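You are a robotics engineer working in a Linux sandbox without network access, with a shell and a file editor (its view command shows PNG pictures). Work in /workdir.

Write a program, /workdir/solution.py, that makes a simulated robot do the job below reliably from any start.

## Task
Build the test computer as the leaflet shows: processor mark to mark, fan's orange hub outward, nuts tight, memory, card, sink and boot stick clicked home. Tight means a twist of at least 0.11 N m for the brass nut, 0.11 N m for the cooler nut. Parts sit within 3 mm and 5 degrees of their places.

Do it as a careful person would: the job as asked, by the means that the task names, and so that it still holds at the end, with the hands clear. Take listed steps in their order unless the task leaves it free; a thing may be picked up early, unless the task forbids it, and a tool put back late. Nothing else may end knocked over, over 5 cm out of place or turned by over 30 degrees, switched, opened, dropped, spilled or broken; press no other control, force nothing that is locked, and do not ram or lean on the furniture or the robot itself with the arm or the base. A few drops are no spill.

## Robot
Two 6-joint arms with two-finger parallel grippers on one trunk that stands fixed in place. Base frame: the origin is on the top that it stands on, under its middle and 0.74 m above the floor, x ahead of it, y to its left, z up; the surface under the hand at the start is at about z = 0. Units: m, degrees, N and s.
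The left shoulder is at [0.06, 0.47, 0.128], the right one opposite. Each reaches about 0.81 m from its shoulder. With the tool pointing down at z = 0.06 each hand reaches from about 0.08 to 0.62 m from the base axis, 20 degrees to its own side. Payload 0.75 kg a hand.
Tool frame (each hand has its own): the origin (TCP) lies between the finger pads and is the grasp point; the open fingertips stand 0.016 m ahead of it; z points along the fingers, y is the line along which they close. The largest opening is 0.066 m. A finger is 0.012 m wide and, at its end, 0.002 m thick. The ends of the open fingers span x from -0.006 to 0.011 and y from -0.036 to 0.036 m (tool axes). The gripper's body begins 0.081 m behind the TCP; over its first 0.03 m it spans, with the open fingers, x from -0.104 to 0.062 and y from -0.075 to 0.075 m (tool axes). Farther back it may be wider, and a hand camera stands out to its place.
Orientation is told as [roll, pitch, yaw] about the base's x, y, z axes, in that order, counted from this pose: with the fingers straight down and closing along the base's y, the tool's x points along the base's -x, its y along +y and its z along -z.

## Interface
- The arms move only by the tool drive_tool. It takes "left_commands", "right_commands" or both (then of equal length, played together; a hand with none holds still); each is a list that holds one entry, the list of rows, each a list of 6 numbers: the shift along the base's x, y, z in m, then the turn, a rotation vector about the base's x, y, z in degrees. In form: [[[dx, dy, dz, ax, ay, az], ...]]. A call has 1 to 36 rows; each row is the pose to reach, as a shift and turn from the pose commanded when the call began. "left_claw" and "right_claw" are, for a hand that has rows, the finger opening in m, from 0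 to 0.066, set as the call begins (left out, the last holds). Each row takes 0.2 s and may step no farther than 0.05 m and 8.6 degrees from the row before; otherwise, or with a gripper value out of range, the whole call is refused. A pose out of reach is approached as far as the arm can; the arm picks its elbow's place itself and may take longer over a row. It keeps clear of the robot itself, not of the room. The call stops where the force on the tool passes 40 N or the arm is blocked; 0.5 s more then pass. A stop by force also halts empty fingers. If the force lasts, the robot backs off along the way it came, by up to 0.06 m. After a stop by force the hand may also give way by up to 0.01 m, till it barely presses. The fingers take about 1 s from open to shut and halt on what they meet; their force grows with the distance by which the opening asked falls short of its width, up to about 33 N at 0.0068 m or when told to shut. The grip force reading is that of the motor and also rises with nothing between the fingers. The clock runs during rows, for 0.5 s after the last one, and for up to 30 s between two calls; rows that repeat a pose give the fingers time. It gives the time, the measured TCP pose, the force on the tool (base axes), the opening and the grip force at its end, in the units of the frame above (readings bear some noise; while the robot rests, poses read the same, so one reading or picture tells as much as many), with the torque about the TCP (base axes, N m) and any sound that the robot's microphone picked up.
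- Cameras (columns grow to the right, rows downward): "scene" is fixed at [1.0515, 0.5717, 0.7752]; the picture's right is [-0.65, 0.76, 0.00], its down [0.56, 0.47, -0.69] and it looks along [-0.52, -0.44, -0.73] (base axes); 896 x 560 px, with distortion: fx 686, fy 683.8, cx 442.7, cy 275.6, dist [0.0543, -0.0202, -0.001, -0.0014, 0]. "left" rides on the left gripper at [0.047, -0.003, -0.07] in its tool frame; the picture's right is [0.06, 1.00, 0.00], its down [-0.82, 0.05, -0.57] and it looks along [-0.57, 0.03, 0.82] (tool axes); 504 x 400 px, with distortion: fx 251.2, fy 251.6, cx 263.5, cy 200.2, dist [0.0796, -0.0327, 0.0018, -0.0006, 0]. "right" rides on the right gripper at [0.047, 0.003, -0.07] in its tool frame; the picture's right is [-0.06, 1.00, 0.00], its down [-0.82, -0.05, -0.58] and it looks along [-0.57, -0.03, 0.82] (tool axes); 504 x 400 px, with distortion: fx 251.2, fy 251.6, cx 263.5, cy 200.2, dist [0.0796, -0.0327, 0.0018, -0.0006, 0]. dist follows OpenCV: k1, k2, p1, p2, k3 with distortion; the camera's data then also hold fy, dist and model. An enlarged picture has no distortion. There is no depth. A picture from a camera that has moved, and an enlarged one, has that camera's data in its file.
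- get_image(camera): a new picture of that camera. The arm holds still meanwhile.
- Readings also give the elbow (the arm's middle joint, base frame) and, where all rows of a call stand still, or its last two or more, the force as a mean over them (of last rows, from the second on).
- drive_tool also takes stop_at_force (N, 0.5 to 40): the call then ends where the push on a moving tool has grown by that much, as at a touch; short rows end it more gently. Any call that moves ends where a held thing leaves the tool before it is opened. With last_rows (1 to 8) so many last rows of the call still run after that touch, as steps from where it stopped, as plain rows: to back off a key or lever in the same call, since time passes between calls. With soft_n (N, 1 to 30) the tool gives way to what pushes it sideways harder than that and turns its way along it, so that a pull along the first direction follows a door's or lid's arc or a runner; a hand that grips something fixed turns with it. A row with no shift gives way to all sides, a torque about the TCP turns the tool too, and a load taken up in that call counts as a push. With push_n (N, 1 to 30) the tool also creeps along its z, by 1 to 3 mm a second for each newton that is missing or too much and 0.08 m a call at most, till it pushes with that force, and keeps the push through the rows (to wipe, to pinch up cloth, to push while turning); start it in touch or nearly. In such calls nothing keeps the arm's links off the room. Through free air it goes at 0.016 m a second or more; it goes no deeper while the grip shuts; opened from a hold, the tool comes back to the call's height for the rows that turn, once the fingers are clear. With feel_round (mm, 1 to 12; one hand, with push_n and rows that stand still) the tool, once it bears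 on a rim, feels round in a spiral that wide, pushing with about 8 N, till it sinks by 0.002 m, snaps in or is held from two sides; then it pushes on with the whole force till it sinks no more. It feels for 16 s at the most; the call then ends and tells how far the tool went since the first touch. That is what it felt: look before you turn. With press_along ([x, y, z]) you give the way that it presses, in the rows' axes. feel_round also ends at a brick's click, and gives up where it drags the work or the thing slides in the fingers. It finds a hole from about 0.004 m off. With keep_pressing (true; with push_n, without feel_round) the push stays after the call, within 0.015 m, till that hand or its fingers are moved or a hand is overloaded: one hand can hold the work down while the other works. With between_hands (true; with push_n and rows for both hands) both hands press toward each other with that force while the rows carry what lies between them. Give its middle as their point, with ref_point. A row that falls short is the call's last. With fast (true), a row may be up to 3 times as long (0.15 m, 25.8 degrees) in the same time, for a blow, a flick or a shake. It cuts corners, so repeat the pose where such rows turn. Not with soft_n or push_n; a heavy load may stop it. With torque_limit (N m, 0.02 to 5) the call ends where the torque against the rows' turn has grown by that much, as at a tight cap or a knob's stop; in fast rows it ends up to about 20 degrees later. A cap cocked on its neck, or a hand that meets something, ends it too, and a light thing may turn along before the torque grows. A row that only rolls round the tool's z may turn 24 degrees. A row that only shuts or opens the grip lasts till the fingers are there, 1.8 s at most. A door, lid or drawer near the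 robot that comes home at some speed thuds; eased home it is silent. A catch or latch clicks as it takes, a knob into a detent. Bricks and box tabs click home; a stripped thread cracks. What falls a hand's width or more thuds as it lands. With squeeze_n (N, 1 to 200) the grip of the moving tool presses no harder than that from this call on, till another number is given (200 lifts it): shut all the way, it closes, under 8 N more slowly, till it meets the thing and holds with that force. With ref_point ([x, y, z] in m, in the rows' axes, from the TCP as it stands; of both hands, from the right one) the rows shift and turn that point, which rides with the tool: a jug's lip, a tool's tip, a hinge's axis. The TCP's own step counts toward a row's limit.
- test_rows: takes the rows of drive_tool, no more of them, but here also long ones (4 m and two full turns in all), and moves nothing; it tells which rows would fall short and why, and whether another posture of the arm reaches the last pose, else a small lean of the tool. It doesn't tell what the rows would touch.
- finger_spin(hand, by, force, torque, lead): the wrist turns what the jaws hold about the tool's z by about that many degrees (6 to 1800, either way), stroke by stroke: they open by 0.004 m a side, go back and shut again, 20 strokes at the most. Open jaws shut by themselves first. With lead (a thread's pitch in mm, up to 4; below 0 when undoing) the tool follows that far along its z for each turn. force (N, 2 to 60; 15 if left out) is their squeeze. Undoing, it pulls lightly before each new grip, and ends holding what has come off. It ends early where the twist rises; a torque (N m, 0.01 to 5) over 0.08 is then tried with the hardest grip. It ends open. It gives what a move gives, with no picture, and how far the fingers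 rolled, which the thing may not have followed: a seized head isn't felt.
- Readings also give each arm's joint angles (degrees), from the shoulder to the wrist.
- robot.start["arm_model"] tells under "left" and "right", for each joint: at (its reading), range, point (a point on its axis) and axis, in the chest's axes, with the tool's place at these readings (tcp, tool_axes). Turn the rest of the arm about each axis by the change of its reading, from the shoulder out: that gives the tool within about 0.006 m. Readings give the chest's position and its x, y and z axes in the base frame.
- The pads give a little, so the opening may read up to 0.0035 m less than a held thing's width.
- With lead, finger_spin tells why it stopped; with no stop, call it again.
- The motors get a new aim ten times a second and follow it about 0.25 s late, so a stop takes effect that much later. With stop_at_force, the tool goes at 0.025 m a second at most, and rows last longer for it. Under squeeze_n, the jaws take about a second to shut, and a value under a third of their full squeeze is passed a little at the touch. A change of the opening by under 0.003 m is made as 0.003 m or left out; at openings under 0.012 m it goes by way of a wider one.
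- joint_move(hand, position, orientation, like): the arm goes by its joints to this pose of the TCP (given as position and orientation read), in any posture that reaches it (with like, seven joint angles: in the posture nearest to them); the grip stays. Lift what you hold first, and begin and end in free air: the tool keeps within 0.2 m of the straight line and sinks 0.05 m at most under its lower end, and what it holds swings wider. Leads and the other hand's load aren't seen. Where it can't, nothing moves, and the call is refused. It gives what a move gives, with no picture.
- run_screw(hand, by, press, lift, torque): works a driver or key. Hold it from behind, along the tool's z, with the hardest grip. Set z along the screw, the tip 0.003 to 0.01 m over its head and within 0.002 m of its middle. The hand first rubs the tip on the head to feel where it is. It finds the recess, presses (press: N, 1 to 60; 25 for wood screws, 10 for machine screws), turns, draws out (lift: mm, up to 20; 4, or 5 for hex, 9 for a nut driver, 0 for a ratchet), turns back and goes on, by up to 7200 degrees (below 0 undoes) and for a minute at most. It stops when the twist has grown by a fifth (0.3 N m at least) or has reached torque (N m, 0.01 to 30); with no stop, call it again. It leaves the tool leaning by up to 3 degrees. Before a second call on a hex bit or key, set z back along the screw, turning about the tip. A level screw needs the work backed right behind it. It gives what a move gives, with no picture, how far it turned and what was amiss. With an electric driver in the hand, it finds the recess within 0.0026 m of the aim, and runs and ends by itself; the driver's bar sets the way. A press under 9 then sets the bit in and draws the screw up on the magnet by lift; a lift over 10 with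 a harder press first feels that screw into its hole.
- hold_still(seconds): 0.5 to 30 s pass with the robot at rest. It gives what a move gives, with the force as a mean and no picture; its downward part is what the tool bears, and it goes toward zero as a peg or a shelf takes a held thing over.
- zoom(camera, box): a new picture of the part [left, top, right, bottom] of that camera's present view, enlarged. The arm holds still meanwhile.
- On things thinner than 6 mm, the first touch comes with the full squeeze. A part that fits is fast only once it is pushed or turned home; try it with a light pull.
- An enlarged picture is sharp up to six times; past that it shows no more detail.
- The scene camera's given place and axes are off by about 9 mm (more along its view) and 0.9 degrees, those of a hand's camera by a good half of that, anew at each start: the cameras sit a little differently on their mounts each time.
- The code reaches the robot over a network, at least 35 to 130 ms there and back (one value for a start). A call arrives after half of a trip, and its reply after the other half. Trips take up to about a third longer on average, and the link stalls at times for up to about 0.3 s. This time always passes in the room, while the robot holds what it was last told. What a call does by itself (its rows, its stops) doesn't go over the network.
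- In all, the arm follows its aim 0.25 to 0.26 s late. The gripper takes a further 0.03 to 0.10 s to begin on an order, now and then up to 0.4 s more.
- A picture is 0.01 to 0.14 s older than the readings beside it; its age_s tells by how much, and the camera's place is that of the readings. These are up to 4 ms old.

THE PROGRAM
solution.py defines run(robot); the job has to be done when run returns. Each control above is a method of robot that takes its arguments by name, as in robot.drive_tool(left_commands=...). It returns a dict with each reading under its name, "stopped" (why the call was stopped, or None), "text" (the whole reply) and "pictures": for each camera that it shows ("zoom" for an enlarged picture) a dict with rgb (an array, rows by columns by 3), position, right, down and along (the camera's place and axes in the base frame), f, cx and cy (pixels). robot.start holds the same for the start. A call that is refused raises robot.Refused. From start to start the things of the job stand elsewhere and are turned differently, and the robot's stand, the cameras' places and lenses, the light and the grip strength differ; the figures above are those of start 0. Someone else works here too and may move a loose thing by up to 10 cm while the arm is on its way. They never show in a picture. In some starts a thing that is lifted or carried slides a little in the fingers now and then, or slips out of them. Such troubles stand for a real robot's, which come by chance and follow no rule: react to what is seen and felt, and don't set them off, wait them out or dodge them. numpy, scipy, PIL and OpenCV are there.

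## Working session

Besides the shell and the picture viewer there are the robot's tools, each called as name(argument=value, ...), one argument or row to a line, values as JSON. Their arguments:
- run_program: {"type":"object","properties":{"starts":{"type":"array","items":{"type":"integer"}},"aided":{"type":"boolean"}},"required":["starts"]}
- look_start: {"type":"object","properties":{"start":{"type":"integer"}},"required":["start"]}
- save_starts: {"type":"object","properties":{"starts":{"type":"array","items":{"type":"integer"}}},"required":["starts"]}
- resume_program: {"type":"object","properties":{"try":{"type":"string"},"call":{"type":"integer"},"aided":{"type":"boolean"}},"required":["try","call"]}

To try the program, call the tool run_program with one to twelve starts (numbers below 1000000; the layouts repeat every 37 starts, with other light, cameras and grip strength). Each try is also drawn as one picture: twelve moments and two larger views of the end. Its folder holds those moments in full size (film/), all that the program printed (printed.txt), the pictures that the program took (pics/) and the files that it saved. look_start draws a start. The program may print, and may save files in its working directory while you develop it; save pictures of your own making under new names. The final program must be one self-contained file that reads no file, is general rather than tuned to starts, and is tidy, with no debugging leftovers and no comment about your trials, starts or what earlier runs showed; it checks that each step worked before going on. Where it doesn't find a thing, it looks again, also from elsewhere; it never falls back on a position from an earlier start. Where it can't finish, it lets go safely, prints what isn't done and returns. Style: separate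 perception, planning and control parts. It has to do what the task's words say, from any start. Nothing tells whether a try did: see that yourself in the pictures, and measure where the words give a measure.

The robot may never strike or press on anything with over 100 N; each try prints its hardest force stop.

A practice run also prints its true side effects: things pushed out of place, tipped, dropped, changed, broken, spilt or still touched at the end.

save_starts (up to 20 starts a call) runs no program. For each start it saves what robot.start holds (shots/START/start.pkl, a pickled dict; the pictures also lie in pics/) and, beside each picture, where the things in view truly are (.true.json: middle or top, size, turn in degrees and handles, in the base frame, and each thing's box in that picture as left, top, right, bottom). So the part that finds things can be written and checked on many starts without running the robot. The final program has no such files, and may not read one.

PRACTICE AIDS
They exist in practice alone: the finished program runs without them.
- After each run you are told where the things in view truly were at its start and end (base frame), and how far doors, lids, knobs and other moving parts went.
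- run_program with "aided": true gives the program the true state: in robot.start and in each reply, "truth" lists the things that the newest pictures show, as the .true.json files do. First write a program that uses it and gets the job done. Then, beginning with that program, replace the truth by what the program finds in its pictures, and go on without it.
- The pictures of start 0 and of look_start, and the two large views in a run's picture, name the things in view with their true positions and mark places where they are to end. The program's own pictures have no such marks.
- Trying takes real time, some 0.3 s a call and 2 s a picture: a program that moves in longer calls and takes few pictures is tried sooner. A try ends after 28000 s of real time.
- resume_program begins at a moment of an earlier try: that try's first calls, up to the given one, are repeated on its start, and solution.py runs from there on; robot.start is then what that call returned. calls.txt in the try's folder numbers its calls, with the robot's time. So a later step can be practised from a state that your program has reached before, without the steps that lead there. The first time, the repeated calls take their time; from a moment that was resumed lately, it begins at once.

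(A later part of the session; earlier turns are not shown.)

View /workdir/runs/003_start7/pics/002_scene.png

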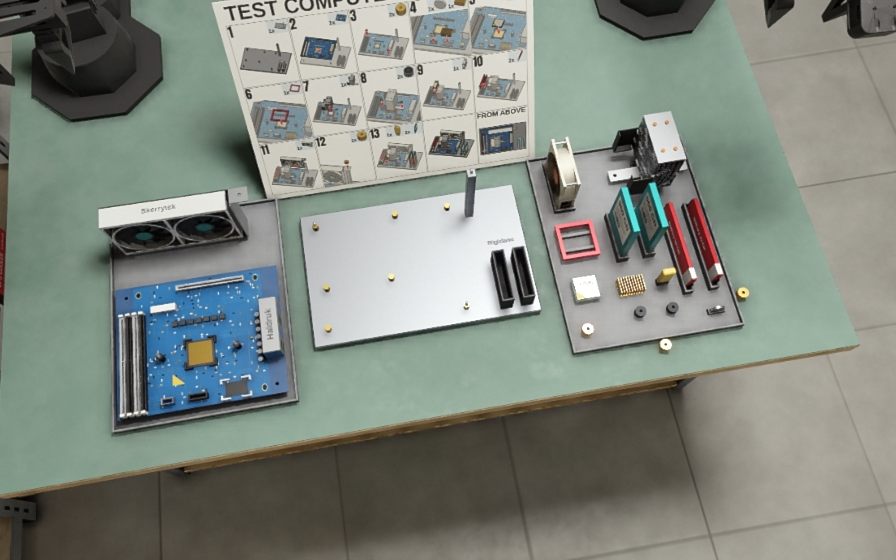

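View /workdir/runs/003_start7/pics/003_zoom.png

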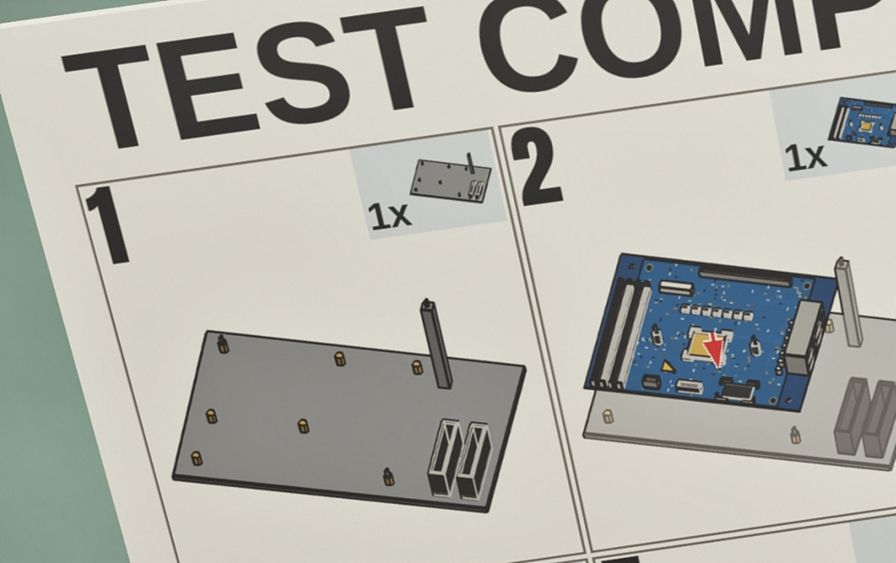

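View /workdir/runs/003_start7/pics/004_zoom.png

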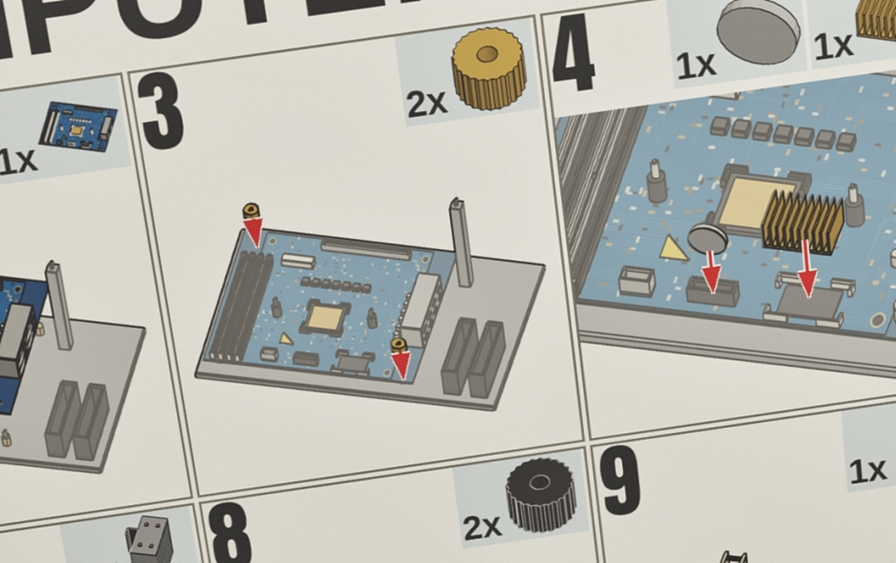

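View /workdir/runs/003_start7/pics/005_zoom.png

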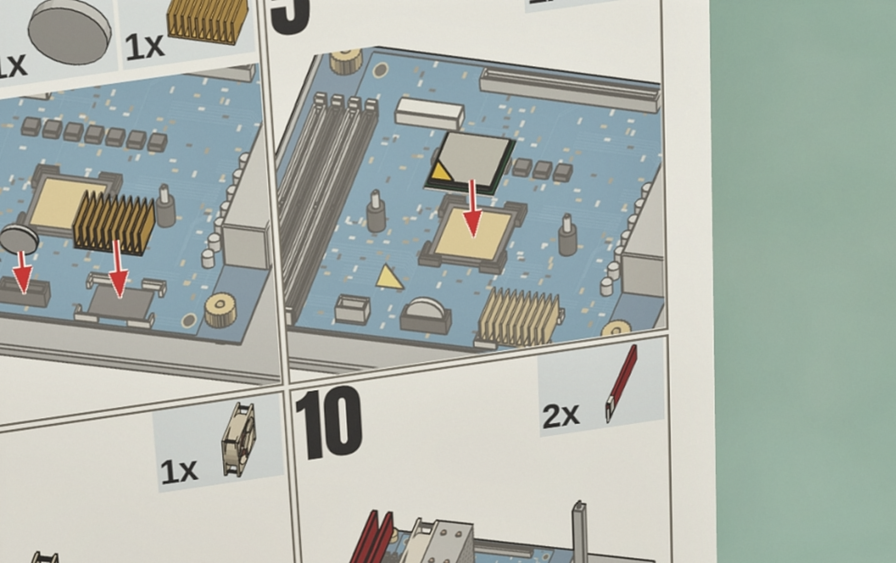

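View /workdir/runs/003_start7/pics/006_zoom.png

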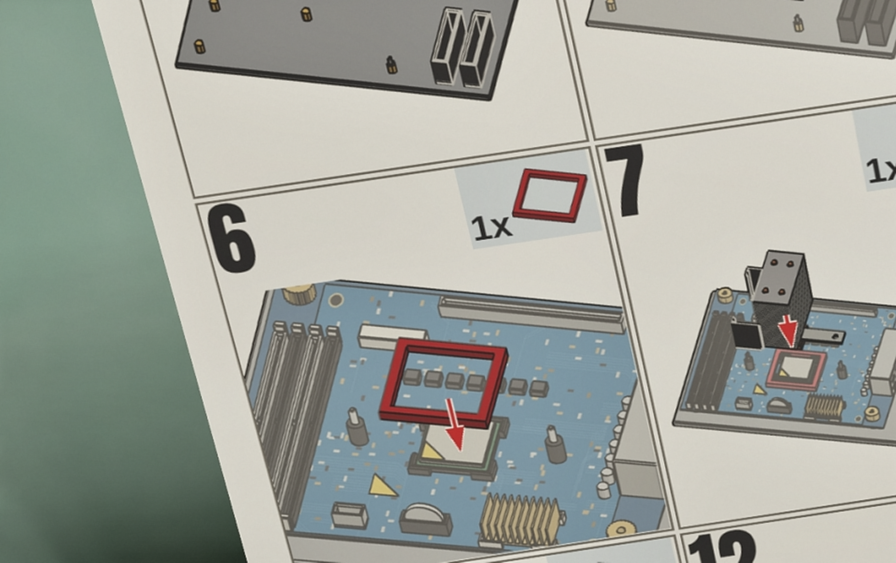

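View /workdir/runs/003_start7/pics/007_zoom.png

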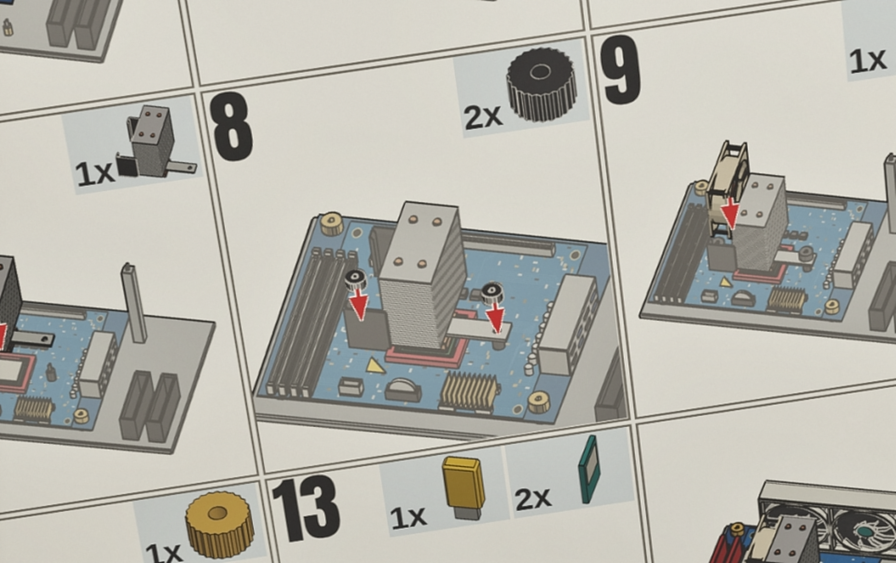

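View /workdir/runs/003_start7/pics/008_zoom.png

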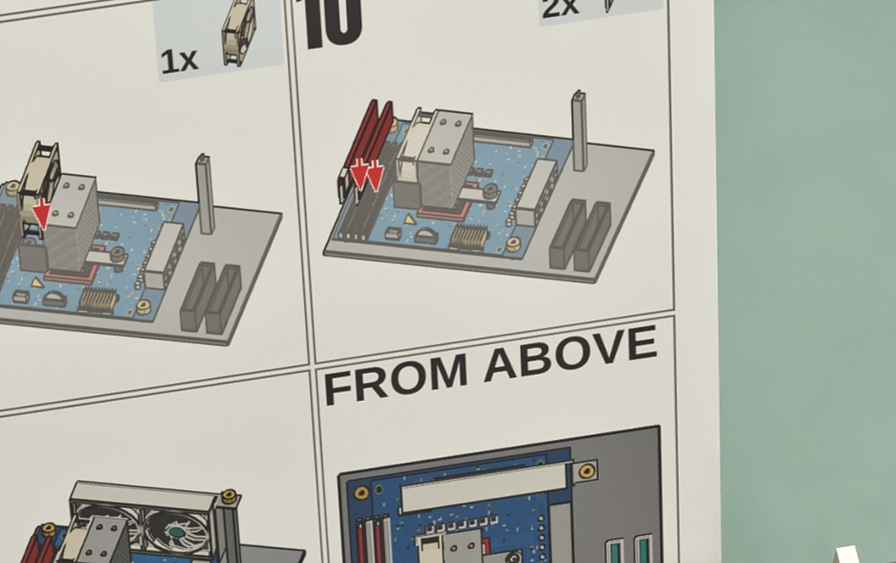

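View /workdir/runs/003_start7/pics/009_zoom.png

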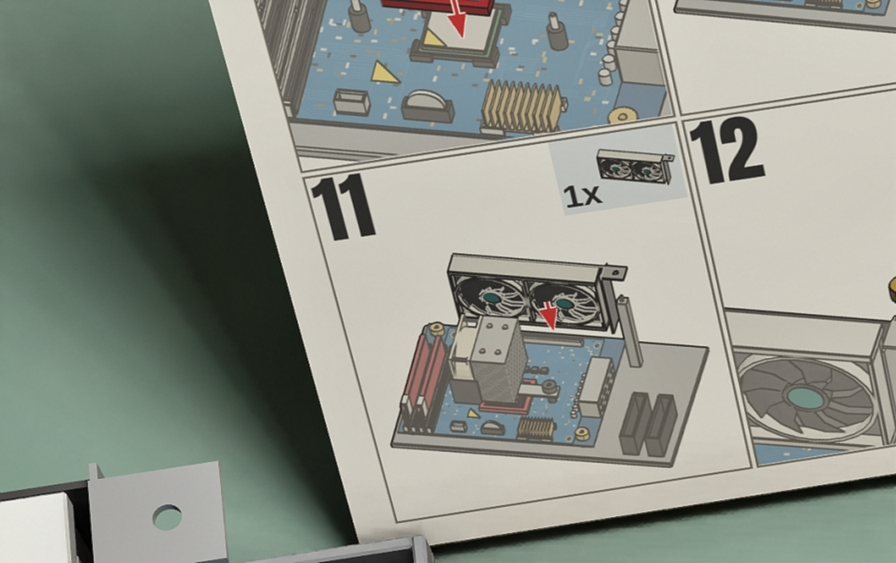

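View /workdir/runs/003_start7/pics/010_zoom.png

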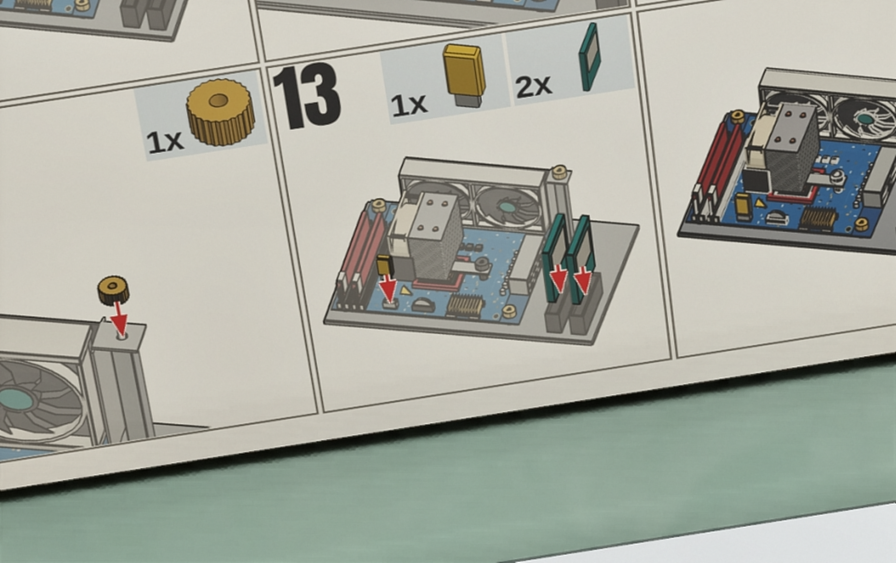

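View /workdir/runs/003_start7/pics/011_zoom.png

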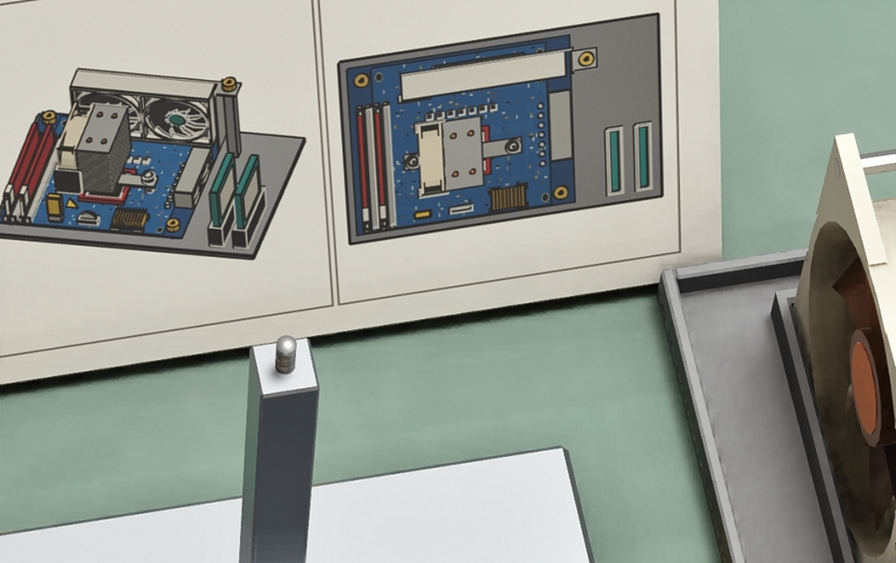

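```bash
cd /workdir
python3 - <<'EOF'
import json,glob,collections
names=collections.defaultdict(list)
for s in range(20):
    fr=[x for x in json.load(open(f'/workdir/shots/{s}/pics/000_scene.true.json'))['things'] if x['name']=='test frame'][0]['centre']
    for c in ('scene','left','right'):
        t=json.load(open(f'/workdir/shots/{s}/pics/000_{c}.true.json'))
        for x in t['things']:
            k=(round(x['centre'][0]-fr[0],3),round(x['centre'][1]-fr[1],3),x['centre'][2],x['yaw'],x['tilt'])
            names[x['name']].append((s,k,tuple(x['size']),tuple(kk for kk in x if kk not in('name','centre','size','yaw','tilt','foot_top_z','box'))))
for n,v in names.items():
    print(n,set(x[2] for x in v),set(x[3] for x in v))
    if n not in ('brass nut','cooler nut','slim drive','memory stick'):
        d=collections.defaultdict(set)
        for x in v: d[x[1]].add(x[0])
        for k,ss in d.items(): print('    ',k,sorted(ss) if len(ss)<4 else len(ss))
EOF
```

```text
test frame {(0.33, 0.21, 0.147)} {()}
     (0.0, 0.0, 0.074, 90.0, 0) 18
     (0.0, 0.0, 0.074, 91.0, 0) [6]
     (0.0, 0.0, 0.074, 89.0, 0) [9]
main board {(0.229, 0.191, 0.033)} {()}
     (0.067, -0.32, 0.035, 90.0, 0) 18
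     (0.07, -0.319, 0.035, 91.0, 0) [6]
     (0.063, -0.321, 0.035, 89.0, 0) [9]
coin cell {(0.02, 0.003, 0.02)} {()}
     (0.147, 0.412, 0.014, 90.0, 0) 18
     (0.142, 0.414, 0.014, 91.0, 0) [6]
     (0.152, 0.41, 0.014, 89.0, 0) [9]
test processor {(0.038, 0.038, 0.005)} {()}
     (0.083, 0.235, 0.014, 90.0, 0) 18
     (0.08, 0.236, 0.014, 91.0, 0) [6]
     (0.085, 0.234, 0.014, 89.0, 0) [9]
contact frame {(0.056, 0.056, 0.007)} {()}
     (0.007, 0.24, 0.015, 90.0, 0) 18
     (0.004, 0.24, 0.015, 91.0, 0) [6]
     (0.009, 0.239, 0.015, 89.0, 0) [9]
tower cooler {(0.122, 0.087, 0.107)} {()}
     (-0.09, 0.375, 0.058, 90.0, 0) 16
     (-0.1, 0.333, 0.058, -106.0, 0) [3]
     (-0.095, 0.374, 0.058, 91.0, 0) [6]
     (-0.086, 0.375, 0.058, 89.0, 0) [9]
     (-0.097, 0.42, 0.058, 179.0, 0) [13]
cooler fan {(0.025, 0.08, 0.08)} {()}
     (-0.218, 0.273, 0.04, -158.0, 0) [0]
     (-0.258, 0.279, 0.04, -104.0, 0) [1]
     (-0.192, 0.261, 0.04, -110.0, 0) [2]
     (-0.09, 0.235, 0.044, 90.0, 0) 12
     (-0.243, 0.277, 0.04, -56.0, 0) [5]
     (-0.093, 0.234, 0.044, 91.0, 0) [6]
     (-0.254, 0.271, 0.04, -44.0, 0) [8]
     (-0.088, 0.236, 0.044, 89.0, 0) [9]
     (-0.217, 0.282, 0.04, 159.0, 0) [17]
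slim drive {(0.01, 0.07, 0.1)} {()}
brass nut {(0.016, 0.016, 0.013)} {()}
chipset sink {(0.036, 0.024, 0.017)} {()}
     (0.09, 0.3, 0.013, 90.0, 0) 14
     (0.143, 0.371, 0.013, -4.0, 0) [1]
     (0.11, 0.302, 0.013, -87.0, 0) [2]
     (0.086, 0.301, 0.013, 91.0, 0) [6]
     (-0.072, 0.283, 0.013, -168.0, 0) [8]
     (0.093, 0.299, 0.013, 89.0, 0) [9]
     (-0.064, 0.28, 0.013, -5.0, 0) [19]
cooler nut {(0.016, 0.016, 0.013)} {()}
memory stick {(0.007, 0.133, 0.04)} {()}
video card {(0.202, 0.032, 0.112)} {()}
     (-0.209, -0.417, 0.016, -91.0, 90) [14]
```

```bash
cd /workdir; mkdir -p dev; cat > dev/lib.py <<'EOF'
import json, pickle, numpy as np, cv2
from PIL import Image
from scipy.spatial.transform import Rotation as Rot
def load_pic(path):
    d=json.load(open(path+'.json')); d['rgb']=np.array(Image.open(path+'.png').convert('RGB')); return d
class Cam:
    def __init__(s,p):
        s.rgb=p.get('rgb'); s.f=p['f']; s.fy=p.get('fy',p['f']); s.cx=p['cx']; s.cy=p['cy']
        s.dist=np.array(p.get('dist',[0]*5),float)
        R=np.array([p['right'],p['down'],p['along']],float).T
        u,_,vt=np.linalg.svd(R); s.R=u@vt; s.p=np.array(p['position'],float)
        s.K=np.array([[s.f,0,s.cx],[0,s.fy,s.cy],[0,0,1]])
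    def proj(s,P):
        Q=(np.asarray(P,float).reshape(-1,3)-s.p)@s.R
        return cv2.projectPoints(Q,np.zeros(3),np.zeros(3),s.K,s.dist)[0].reshape(-1,2)
    def ray(s,uv):
        n=cv2.undistortPoints(np.asarray(uv,float).reshape(-1,1,2),s.K,s.dist).reshape(-1,2)
        return np.c_[n,np.ones(len(n))]@s.R.T
    def back(s,uv,z):
        d=s.ray(uv); return s.p+d*((z-s.p[2])/d[:,2])[:,None]
EOF
python3 - <<'EOF'
import sys; sys.path.insert(0,'/workdir/dev')
from lib import *
c=Cam(load_pic('/workdir/runs/003_start7/pics/002_scene'))
np.set_printoptions(precision=4,suppress=True)
print(c.back([[301,217],[513,186],[541,310],[315,346]],0.006))
print('studs',c.back([[316,227],[466,307],[394,215],[447,207],[326,288],[391,277],[328,328]],0.016))
print('post',c.back([[469,215]],0.006),c.back([[471,173]],0.14))
print('leaflet',c.back([[267,198],[534,160]],0))
print('trayL',c.back([[528,160],[574,353],[744,325]],0.008))
print('trayR',c.back([[276,200],[298,401],[113,430]],0.008))
print('table',c.back([[858,345],[0,495],[730,0],[12,110]],0.0))
EOF
```

```text
[[ 0.3876 -0.1841  0.006 ]
 [ 0.3905  0.1473  0.006 ]
 [ 0.5982  0.1458  0.006 ]
 [ 0.596  -0.1858  0.006 ]]
studs [[ 0.4133 -0.1624  0.016 ]
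 [ 0.5782  0.0376  0.016 ]
 [ 0.4133 -0.0434  0.016 ]
 [ 0.4137  0.0385  0.016 ]
 [ 0.514  -0.159   0.016 ]
 [ 0.5131 -0.0628  0.016 ]
 [ 0.5756 -0.1633  0.016 ]]
post [[0.4281 0.0704 0.006 ]] [[0.4292 0.0685 0.14  ]]
leaflet [[ 0.343  -0.2332  0.    ]
 [ 0.3475  0.1909  0.    ]]
trayL [[0.3502 0.1797 0.008 ]
 [0.6704 0.1775 0.008 ]
 [0.671  0.4278 0.008 ]]
trayR [[ 0.3532 -0.2186  0.008 ]
 [ 0.6717 -0.2173  0.008 ]
 [ 0.6674 -0.4675  0.008 ]]
table [[ 0.7251  0.5803  0.    ]
 [ 0.7258 -0.6155  0.    ]
 [ 0.0987  0.5899  0.    ]
 [ 0.1173 -0.6186  0.    ]]
```

```bash
cd /workdir; cat > solution.py <<'EOF'
import numpy as np, os, sys, time
from scipy.spatial.transform import Rotation as Rot
R0=np.diag([-1.,1,-1])
def pose(r,h):
    return np.array(r[h+'_position']), Rot.from_euler('xyz',r[h+'_orientation'],degrees=True).as_matrix()@R0
def run(robot):
    print(os.getcwd(), os.path.exists('/workdir/dev/lib.py'), os.cpu_count(), [m for m in dir(robot) if m[0]!='_'])
    st={'r':robot.start}
    def show(tag,r,h='left'):
        fr=[t for t in r.get('truth',[]) if t['name']=='test frame']
        print(tag,r['t'],r[h+'_position'],r[h+'_orientation'],'F',r[h+'_force'],r[h+'_opening'],r[h+'_grip_force'],r['stopped'],fr and (fr[0]['centre'],fr[0]['yaw']))
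    def mv(d,n,h='left',rot=(0,0,0),**kw):
        rows=[[*(np.array(d)*i/n),*(np.array(rot)*i/n)] for i in range(1,n+1)]
        t=time.time()
        r=robot.drive_tool(**{h+'_commands':[[list(map(float,x)) for x in rows]]},**kw); st['r']=r; show(f'mv{d} {time.time()-t:.1f}s',r,h); return r
    mv([0,-0.3,0.1],10,'right')
    p,_=pose(robot.start,'left')
    mv([0.435-p[0],0.079-p[1],0.0],10)
    t=time.time(); robot.get_image(camera='left'); print('pic',time.time()-t)
    mv([0,0,-0.09],6)
    robot.get_image(camera='left')
    mv([0,0,0],1,left_claw=0.0)
    for i in range(6):
        mv([0.01,0,0],2)
    r=robot.get_image(camera='scene'); show('img',r); print(r['text'])
    mv([0,0,0],1,left_claw=0.05)
    mv([0,0,0.09],6)
    robot.get_image(camera='scene')
EOF
```

```text
(no output)
```

run_program(
  starts=[7],
  aided=true,
)

```text
start 7: the program crashed; ended at 15 s after 13 calls; force stops 0; side effects: pc frame is still touched; picture: runs/004_start7/film.png
truly, at the start (base frame, m): test frame middle [0.5, -0.01, 0.074], turned 90.0 degrees; main board middle [0.567, -0.33, 0.035], turned 90.0 degrees; coin cell middle [0.647, 0.402, 0.014], turned 90.0 degrees; test processor middle [0.583, 0.225, 0.014], turned 90.0 degrees; contact frame middle [0.507, 0.23, 0.015], turned 90.0 degrees; tower cooler middle [0.41, 0.365, 0.058], turned 90.0 degrees; cooler fan middle [0.41, 0.225, 0.044], turned 90.0 degrees; slim drive middle [0.51, 0.29, 0.054], turned 90.0 degrees; slim drive middle [0.51, 0.33, 0.054], turned 90.0 degrees; brass nut middle [0.645, 0.212, 0.011], turned 90.0 degrees; brass nut middle [0.685, 0.315, 0.007], turned -140.0 degrees; chipset sink middle [0.59, 0.29, 0.013], turned 90.0 degrees; cooler nut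 middle [0.632, 0.293, 0.011], turned -9.0 degrees; cooler nut middle [0.634, 0.34, 0.011], turned -105.0 degrees; memory stick middle [0.545, 0.371, 0.024], turned 90.0 degrees; memory stick middle [0.545, 0.409, 0.024], turned 90.0 degrees
truly, at the end (base frame, m): test frame middle [0.536, -0.006, 0.074], turned 81.0 degrees; main board middle [0.567, -0.33, 0.035], turned 90.0 degrees; coin cell middle [0.647, 0.402, 0.014], turned 90.0 degrees; test processor middle [0.583, 0.225, 0.014], turned 90.0 degrees; contact frame middle [0.507, 0.23, 0.015], turned 90.0 degrees; tower cooler middle [0.41, 0.365, 0.058], turned 90.0 degrees; cooler fan middle [0.41, 0.225, 0.044], turned 90.0 degrees; slim drive middle [0.51, 0.29, 0.054], turned 90.0 degrees; slim drive middle [0.51, 0.33, 0.054], turned 90.0 degrees; brass nut middle [0.645, 0.212, 0.011], turned 90.0 degrees; brass nut middle [0.685, 0.315, 0.007], turned -140.0 degrees; chipset sink middle [0.59, 0.29, 0.013], turned 90.0 degrees; cooler nut middle [0.632, 0.293, 0.011], turned -9.0 degrees; cooler nut middle [0.634, 0.34, 0.011], turned -105.0 degrees; memory stick middle [0.545, 0.371, 0.024], turned 90.0 degrees; memory stick middle [0.545, 0.409, 0.024], turned 90.0 degrees
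/workdir/runs/004_start7 True 2 ['Refused', 'start']
mv[0, -0.3, 0.1] 4.9s 2.6 [0.3354, -0.402, 0.3108] [-0.4, 1.7, 0.2] F [-0.2, 0.6, -4.0] 0.0659 0.1 None ([0.5, -0.01, 0.074], 90.0)
mv[np.float64(0.04409999999999997), np.float64(-0.20289999999999997), 0.0] 5.3s 5.2 [0.434, 0.0934, 0.2114] [0.8, 1.0, -0.3] F [-2.8, 3.7, -1.5] 0.0659 0.1 None ([0.5, -0.01, 0.074], 90.0)
pic 1.793135643005371
mv[0, 0, -0.09] 4.3s 7.1 [0.4333, 0.0939, 0.1099] [1.5, 1.7, -0.1] F [9.9, -10.5, 0.8] 0.0659 0.1 None ([0.5, -0.01, 0.074], 90.0)
mv[0, 0, 0] 4.1s 8.8 [0.4259, 0.082, 0.1107] [0.2, 1.2, -1.1] F [4.7, -8.2, 0.0] 0.0121 32.5 None ([0.498, -0.007, 0.074], 90.0)
mv[0.01, 0, 0] 2.8s 9.8 [0.4297, 0.0872, 0.1109] [1.4, 2.6, -1.0] F [-14.1, 11.4, -4.1] 0.0121 32.6 None ([0.5, -0.003, 0.074], 88.0)
mv[0.01, 0, 0] 3.0s 10.8 [0.4402, 0.0903, 0.1108] [1.7, 3.0, -0.9] F [-15.7, 13.9, -3.1] 0.0121 32.5 None ([0.507, -0.002, 0.074], 87.0)
mv[0.01, 0, 0] 4.3s 11.8 [0.4519, 0.092, 0.1112] [1.7, 2.9, -0.8] F [-16.6, 13.6, -1.9] 0.0121 32.9 None ([0.515, -0.002, 0.074], 85.0)
mv[0.01, 0, 0] 4.9s 12.8 [0.4616, 0.0914, 0.1111] [1.7, 2.9, -0.9] F [-18.5, 16.1, -1.1] 0.0121 33.0 None ([0.522, -0.004, 0.074], 84.0)
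mv[0.01, 0, 0] 4.6s 13.7 [0.4715, 0.0913, 0.1113] [1.6, 2.9, -1.1] F [-17.3, 14.7, -1.0] 0.0121 32.9 None ([0.529, -0.005, 0.074], 83.0)
mv[0.01, 0, 0] 3.5s 14.7 [0.4806, 0.0904, 0.1118] [1.5, 2.6, -1.2] F [-8.6, 6.8, 0.3] 0.0121 32.8 None ([0.535, -0.006, 0.074], 81.0)
Traceback (most recent call last):
  File "solution.py", line 25, in run
    r=robot.get_image(camera='scene'); show('img',r); print(r['text'])
                                       ~~~~^^^^^^^^^
  File "solution.py", line 11, in show
    print(tag,r['t'],r[h+'_position'],r[h+'_orientation'],'F',r[h+'_force'],r[h+'_opening'],r[h+'_grip_force'],r['stopped'],fr and (fr[0]['centre'],fr[0]['yaw']))
              ~^^^^^
KeyError: 't'
```

```bash
cd /workdir
cat > solution.py <<'EOF'
import numpy as np, os, sys, time, pickle
from scipy.spatial.transform import Rotation as Rot
def run(robot):
    log=[]
    t0=time.time(); print('begin',t0)
    def keep(tag,r):
        log.append((tag,{k:v for k,v in r.items() if k not in('pictures','truth')},time.time()-t0))
    keep('start',robot.start)
    r=robot.drive_tool(left_commands=[[[0,0,0.03*i,0,0,0] for i in range(1,5)]],right_commands=[[[0,0,0.03*i,0,0,0] for i in range(1,5)]]); keep('up',r)
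    for h,p in (('left',[0.5,0.25,0.25]),('right',[0.5,-0.25,0.25])):
        r=robot.joint_move(hand=h,position=p,orientation=[0,0,0]); keep(('jm',h,p),r)
    print(r['text'])
    def step(d,n=1):
        rows=[[float(x)*i/n for x in d] for i in range(1,n+1)]
        r=robot.drive_tool(left_commands=[rows],right_commands=[rows]); keep(('step',d),r)
    for ax,s in ((0,0.004),(1,0.004),(2,0.004),(5,1.0)):
        for sg,n in ((1,4),(-1,7),(1,3)):
            for i in range(n):
                d=[0]*6; d[ax]=sg*s; step(d)
    keep('hold',robot.hold_still(seconds=3))
    pickle.dump(log,open('log.pkl','wb'))
    print('end',time.time())
EOF
```

```text
(no output)
```

run_program(
  starts=[4,7,8],
)

```text
start 4: the program ran to its end; ended at 56 s after 60 calls; force stops 0; side effects: none; picture: runs/005_start4/film.png
truly, at the start (base frame, m): test frame middle [0.45, -0.06, 0.074], turned 90.0 degrees; main board middle [0.517, -0.38, 0.035], turned 90.0 degrees; coin cell middle [0.597, 0.352, 0.014], turned 90.0 degrees; test processor middle [0.533, 0.175, 0.014], turned 90.0 degrees; contact frame middle [0.457, 0.18, 0.015], turned 90.0 degrees; tower cooler middle [0.36, 0.315, 0.058], turned 90.0 degrees; cooler fan middle [0.36, 0.175, 0.044], turned 90.0 degrees; slim drive middle [0.46, 0.24, 0.054], turned 90.0 degrees; slim drive middle [0.46, 0.28, 0.054], turned 90.0 degrees; brass nut middle [0.595, 0.162, 0.011], turned 90.0 degrees; brass nut middle [0.595, 0.199, 0.011], turned 90.0 degrees; chipset sink middle [0.54, 0.24, 0.013], turned 90.0 degrees; cooler nut middle [0.597, 0.244, 0.011], turned -149.0 degrees; cooler nut middle [0.595, 0.31, 0.011], turned 90.0 degrees; memory stick middle [0.495, 0.321, 0.024],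 turned 90.0 degrees; memory stick middle [0.495, 0.359, 0.024], turned 90.0 degrees
truly, at the end (base frame, m): test frame middle [0.45, -0.06, 0.074], turned 90.0 degrees; main board middle [0.517, -0.38, 0.035], turned 90.0 degrees; coin cell middle [0.597, 0.352, 0.014], turned 90.0 degrees; test processor middle [0.533, 0.175, 0.014], turned 90.0 degrees; contact frame middle [0.457, 0.18, 0.015], turned 90.0 degrees; tower cooler middle [0.36, 0.315, 0.058], turned 90.0 degrees; cooler fan middle [0.36, 0.175, 0.044], turned 90.0 degrees; slim drive middle [0.46, 0.24, 0.054], turned 90.0 degrees; slim drive middle [0.46, 0.28, 0.054], turned 90.0 degrees; brass nut middle [0.595, 0.162, 0.011], turned 90.0 degrees; brass nut middle [0.595, 0.199, 0.011], turned 90.0 degrees; chipset sink middle [0.54, 0.24, 0.013], turned 90.0 degrees; cooler nut middle [0.597, 0.244, 0.011], turned -149.0 degrees; cooler nut middle [0.595, 0.31, 0.011], turned 90.0 degrees; memory stick middle [0.495, 0.321, 0.024], turned 90.0 degrees; memory stick middle [0.495, 0.359, 0.024], turned 90.0 degrees
begin 1798476547.4719546
t: 5.0
left_position: [0.4992, 0.2502, 0.2412]
left_orientation: [0.7, 1.5, -0.2]
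left_force: [-10.1, 5.8, -5.6]
left_torque: [-0.01, 0.09, -0.08]
left_opening: 0.066
left_grip_force: 0.0
left_joint angles: [26.6, 32.4, 0.0, 39.8, 0.1, 109.5, 26.3]
left_elbow: [0.2491, 0.3759, 0.349]
right_position: [0.4996, -0.2523, 0.2413]
right_orientation: [-0.9, 1.6, -0.7]
right_force: [-10.9, -5.7, -5.7]
right_torque: [-0.05, 0.11, -0.05]
right_opening: 0.066
right_grip_force: 0.0
right_joint angles: [26.4, 32.5, 0.0, 39.6, -0.1, 109.7, 27.0]
right_elbow: [0.25, -0.3759, 0.349]
chest position: [0.0001, 0.0002, 0.1279]
chest axes: [[1.0, 0.0, 0.0], [0.0, 1.0, 0.0], [0.0, 0.0, 1.0]]
end 1798476732.4226372

start 7: the program ran to its end; ended at 53 s after 60 calls; force stops 0; side effects: none; picture: runs/005_start7/film.png
truly, at the start (base frame, m): test frame middle [0.5, -0.01, 0.074], turned 90.0 degrees; main board middle [0.567, -0.33, 0.035], turned 90.0 degrees; coin cell middle [0.647, 0.402, 0.014], turned 90.0 degrees; test processor middle [0.583, 0.225, 0.014], turned 90.0 degrees; contact frame middle [0.507, 0.23, 0.015], turned 90.0 degrees; tower cooler middle [0.41, 0.365, 0.058], turned 90.0 degrees; cooler fan middle [0.41, 0.225, 0.044], turned 90.0 degrees; slim drive middle [0.51, 0.29, 0.054], turned 90.0 degrees; slim drive middle [0.51, 0.33, 0.054], turned 90.0 degrees; brass nut middle [0.645, 0.212, 0.011], turned 90.0 degrees; brass nut middle [0.685, 0.315, 0.007], turned -140.0 degrees; chipset sink middle [0.59, 0.29, 0.013], turned 90.0 degrees; cooler nut middle [0.632, 0.293, 0.011], turned -9.0 degrees; cooler nut middle [0.634, 0.34, 0.011], turned -105.0 degrees; memory stick middle [0.545, 0.371, 0.024], turned 90.0 degrees; memory stick middle [0.545, 0.409, 0.024], turned 90.0 degrees
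truly, at the end (base frame, m): test frame middle [0.5, -0.01, 0.074], turned 90.0 degrees; main board middle [0.567, -0.33, 0.035], turned 90.0 degrees; coin cell middle [0.647, 0.402, 0.014], turned 90.0 degrees; test processor middle [0.583, 0.225, 0.014], turned 90.0 degrees; contact frame middle [0.507, 0.23, 0.015], turned 90.0 degrees; tower cooler middle [0.41, 0.365, 0.058], turned 90.0 degrees; cooler fan middle [0.41, 0.225, 0.044], turned 90.0 degrees; slim drive middle [0.51, 0.29, 0.054], turned 90.0 degrees; slim drive middle [0.51, 0.33, 0.054], turned 90.0 degrees; brass nut middle [0.645, 0.212, 0.011], turned 90.0 degrees; brass nut middle [0.685, 0.315, 0.007], turned -140.0 degrees; chipset sink middle [0.59, 0.29, 0.013], turned 90.0 degrees; cooler nut middle [0.632, 0.293, 0.011], turned -9.0 degrees; cooler nut middle [0.634, 0.34, 0.011], turned -105.0 degrees; memory stick middle [0.545, 0.371, 0.024], turned 90.0 degrees; memory stick middle [0.545, 0.409, 0.024], turned 90.0 degrees
begin 1798476547.4694514
t: 3.9
left_position: [0.4986, 0.2485, 0.2408]
left_orientation: [0.5, 1.3, -0.1]
left_force: [-10.8, 4.4, -4.9]
left_torque: [0.02, 0.03, 0.09]
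left_opening: 0.0659
left_grip_force: 0.0
left_joint angles: [26.7, 32.1, 0.0, 40.4, 0.2, 108.9, 26.6]
left_elbow: [0.248, 0.3759, 0.35]
right_position: [0.4995, -0.2515, 0.242]
right_orientation: [-0.7, 1.1, -0.3]
right_force: [-0.7, -0.2, 0.3]
right_torque: [-0.1, 0.06, -0.09]
right_opening: 0.0659
right_grip_force: 0.0
right_joint angles: [26.5, 32.1, 0.0, 40.2, -0.1, 109.1, 26.7]
right_elbow: [0.2479, -0.3759, 0.35]
chest position: [-0.0001, 0.0001, 0.128]
chest axes: [[1.0, 0.0, 0.0], [0.0, 1.0, 0.0], [0.0, 0.0, 1.0]]
end 1798476719.330384

start 8: the program ran to its end; ended at 51 s after 60 calls; force stops 0; side effects: none; picture: runs/005_start8/film.png
truly, at the start (base frame, m): test frame middle [0.45, 0.04, 0.074], turned 90.0 degrees; main board middle [0.517, -0.28, 0.035], turned 90.0 degrees; coin cell middle [0.597, 0.452, 0.014], turned 90.0 degrees; test processor middle [0.533, 0.275, 0.014], turned 90.0 degrees; contact frame middle [0.457, 0.28, 0.015], turned 90.0 degrees; tower cooler middle [0.36, 0.415, 0.058], turned 90.0 degrees; cooler fan middle [0.196, 0.311, 0.04], turned -44.0 degrees; slim drive middle [0.46, 0.34, 0.054], turned 90.0 degrees; slim drive middle [0.46, 0.38, 0.054], turned 90.0 degrees; brass nut middle [0.524, 0.547, 0.007], turned 76.0 degrees; brass nut middle [0.595, 0.299, 0.011], turned 90.0 degrees; chipset sink middle [0.378, 0.323, 0.013], turned -168.0 degrees; cooler nut middle [0.635, 0.459, 0.007], turned -64.0 degrees; cooler nut middle [0.595, 0.41, 0.011], turned 90.0 degrees; memory stick middle [0.495, 0.421, 0.024], turned 90.0 degrees; memory stick middle [0.495, 0.459, 0.024], turned 90.0 degrees
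truly, at the end (base frame, m): test frame middle [0.45, 0.04, 0.074], turned 90.0 degrees; main board middle [0.517, -0.28, 0.035], turned 90.0 degrees; coin cell middle [0.597, 0.452, 0.014], turned 90.0 degrees; test processor middle [0.533, 0.275, 0.014], turned 90.0 degrees; contact frame middle [0.457, 0.28, 0.015], turned 90.0 degrees; tower cooler middle [0.36, 0.415, 0.058], turned 90.0 degrees; cooler fan middle [0.196, 0.311, 0.04], turned -44.0 degrees; slim drive middle [0.46, 0.34, 0.054], turned 90.0 degrees; slim drive middle [0.46, 0.38, 0.054], turned 90.0 degrees; brass nut middle [0.524, 0.547, 0.007], turned 76.0 degrees; brass nut middle [0.595, 0.299, 0.011], turned 90.0 degrees; chipset sink middle [0.378, 0.323, 0.013], turned -168.0 degrees; cooler nut middle [0.635, 0.459, 0.007], turned -64.0 degrees; cooler nut middle [0.595, 0.41, 0.011], turned 90.0 degrees; memory stick middle [0.495, 0.421, 0.024], turned 90.0 degrees; memory stick middle [0.495, 0.459, 0.024], turned 90.0 degrees
begin 1798476547.4528518
t: 3.7
left_position: [0.4978, 0.2488, 0.2411]
left_orientation: [0.6, 1.2, 0.1]
left_force: [-11.1, 4.8, -4.8]
left_torque: [0.02, 0.06, 0.04]
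left_opening: 0.066
left_grip_force: 0.0
left_joint angles: [26.7, 31.8, 0.0, 40.9, 0.1, 108.7, 26.8]
left_elbow: [0.2462, 0.3761, 0.352]
right_position: [0.5039, -0.2492, 0.2327]
right_orientation: [-1.0, 1.7, -0.4]
right_force: [13.5, 6.8, 6.1]
right_torque: [-0.04, 0.06, -0.1]
right_opening: 0.066
right_grip_force: 0.1
right_joint angles: [26.5, 33.7, 0.0, 39.3, -0.1, 109.0, 26.8]
right_elbow: [0.2529, -0.3741, 0.345]
chest position: [0.0001, 0.0001, 0.1279]
chest axes: [[1.0, 0.0, 0.0], [0.0, 1.0, 0.0], [0.0, 0.0, 1.0]]
end 1798476717.0986516
```

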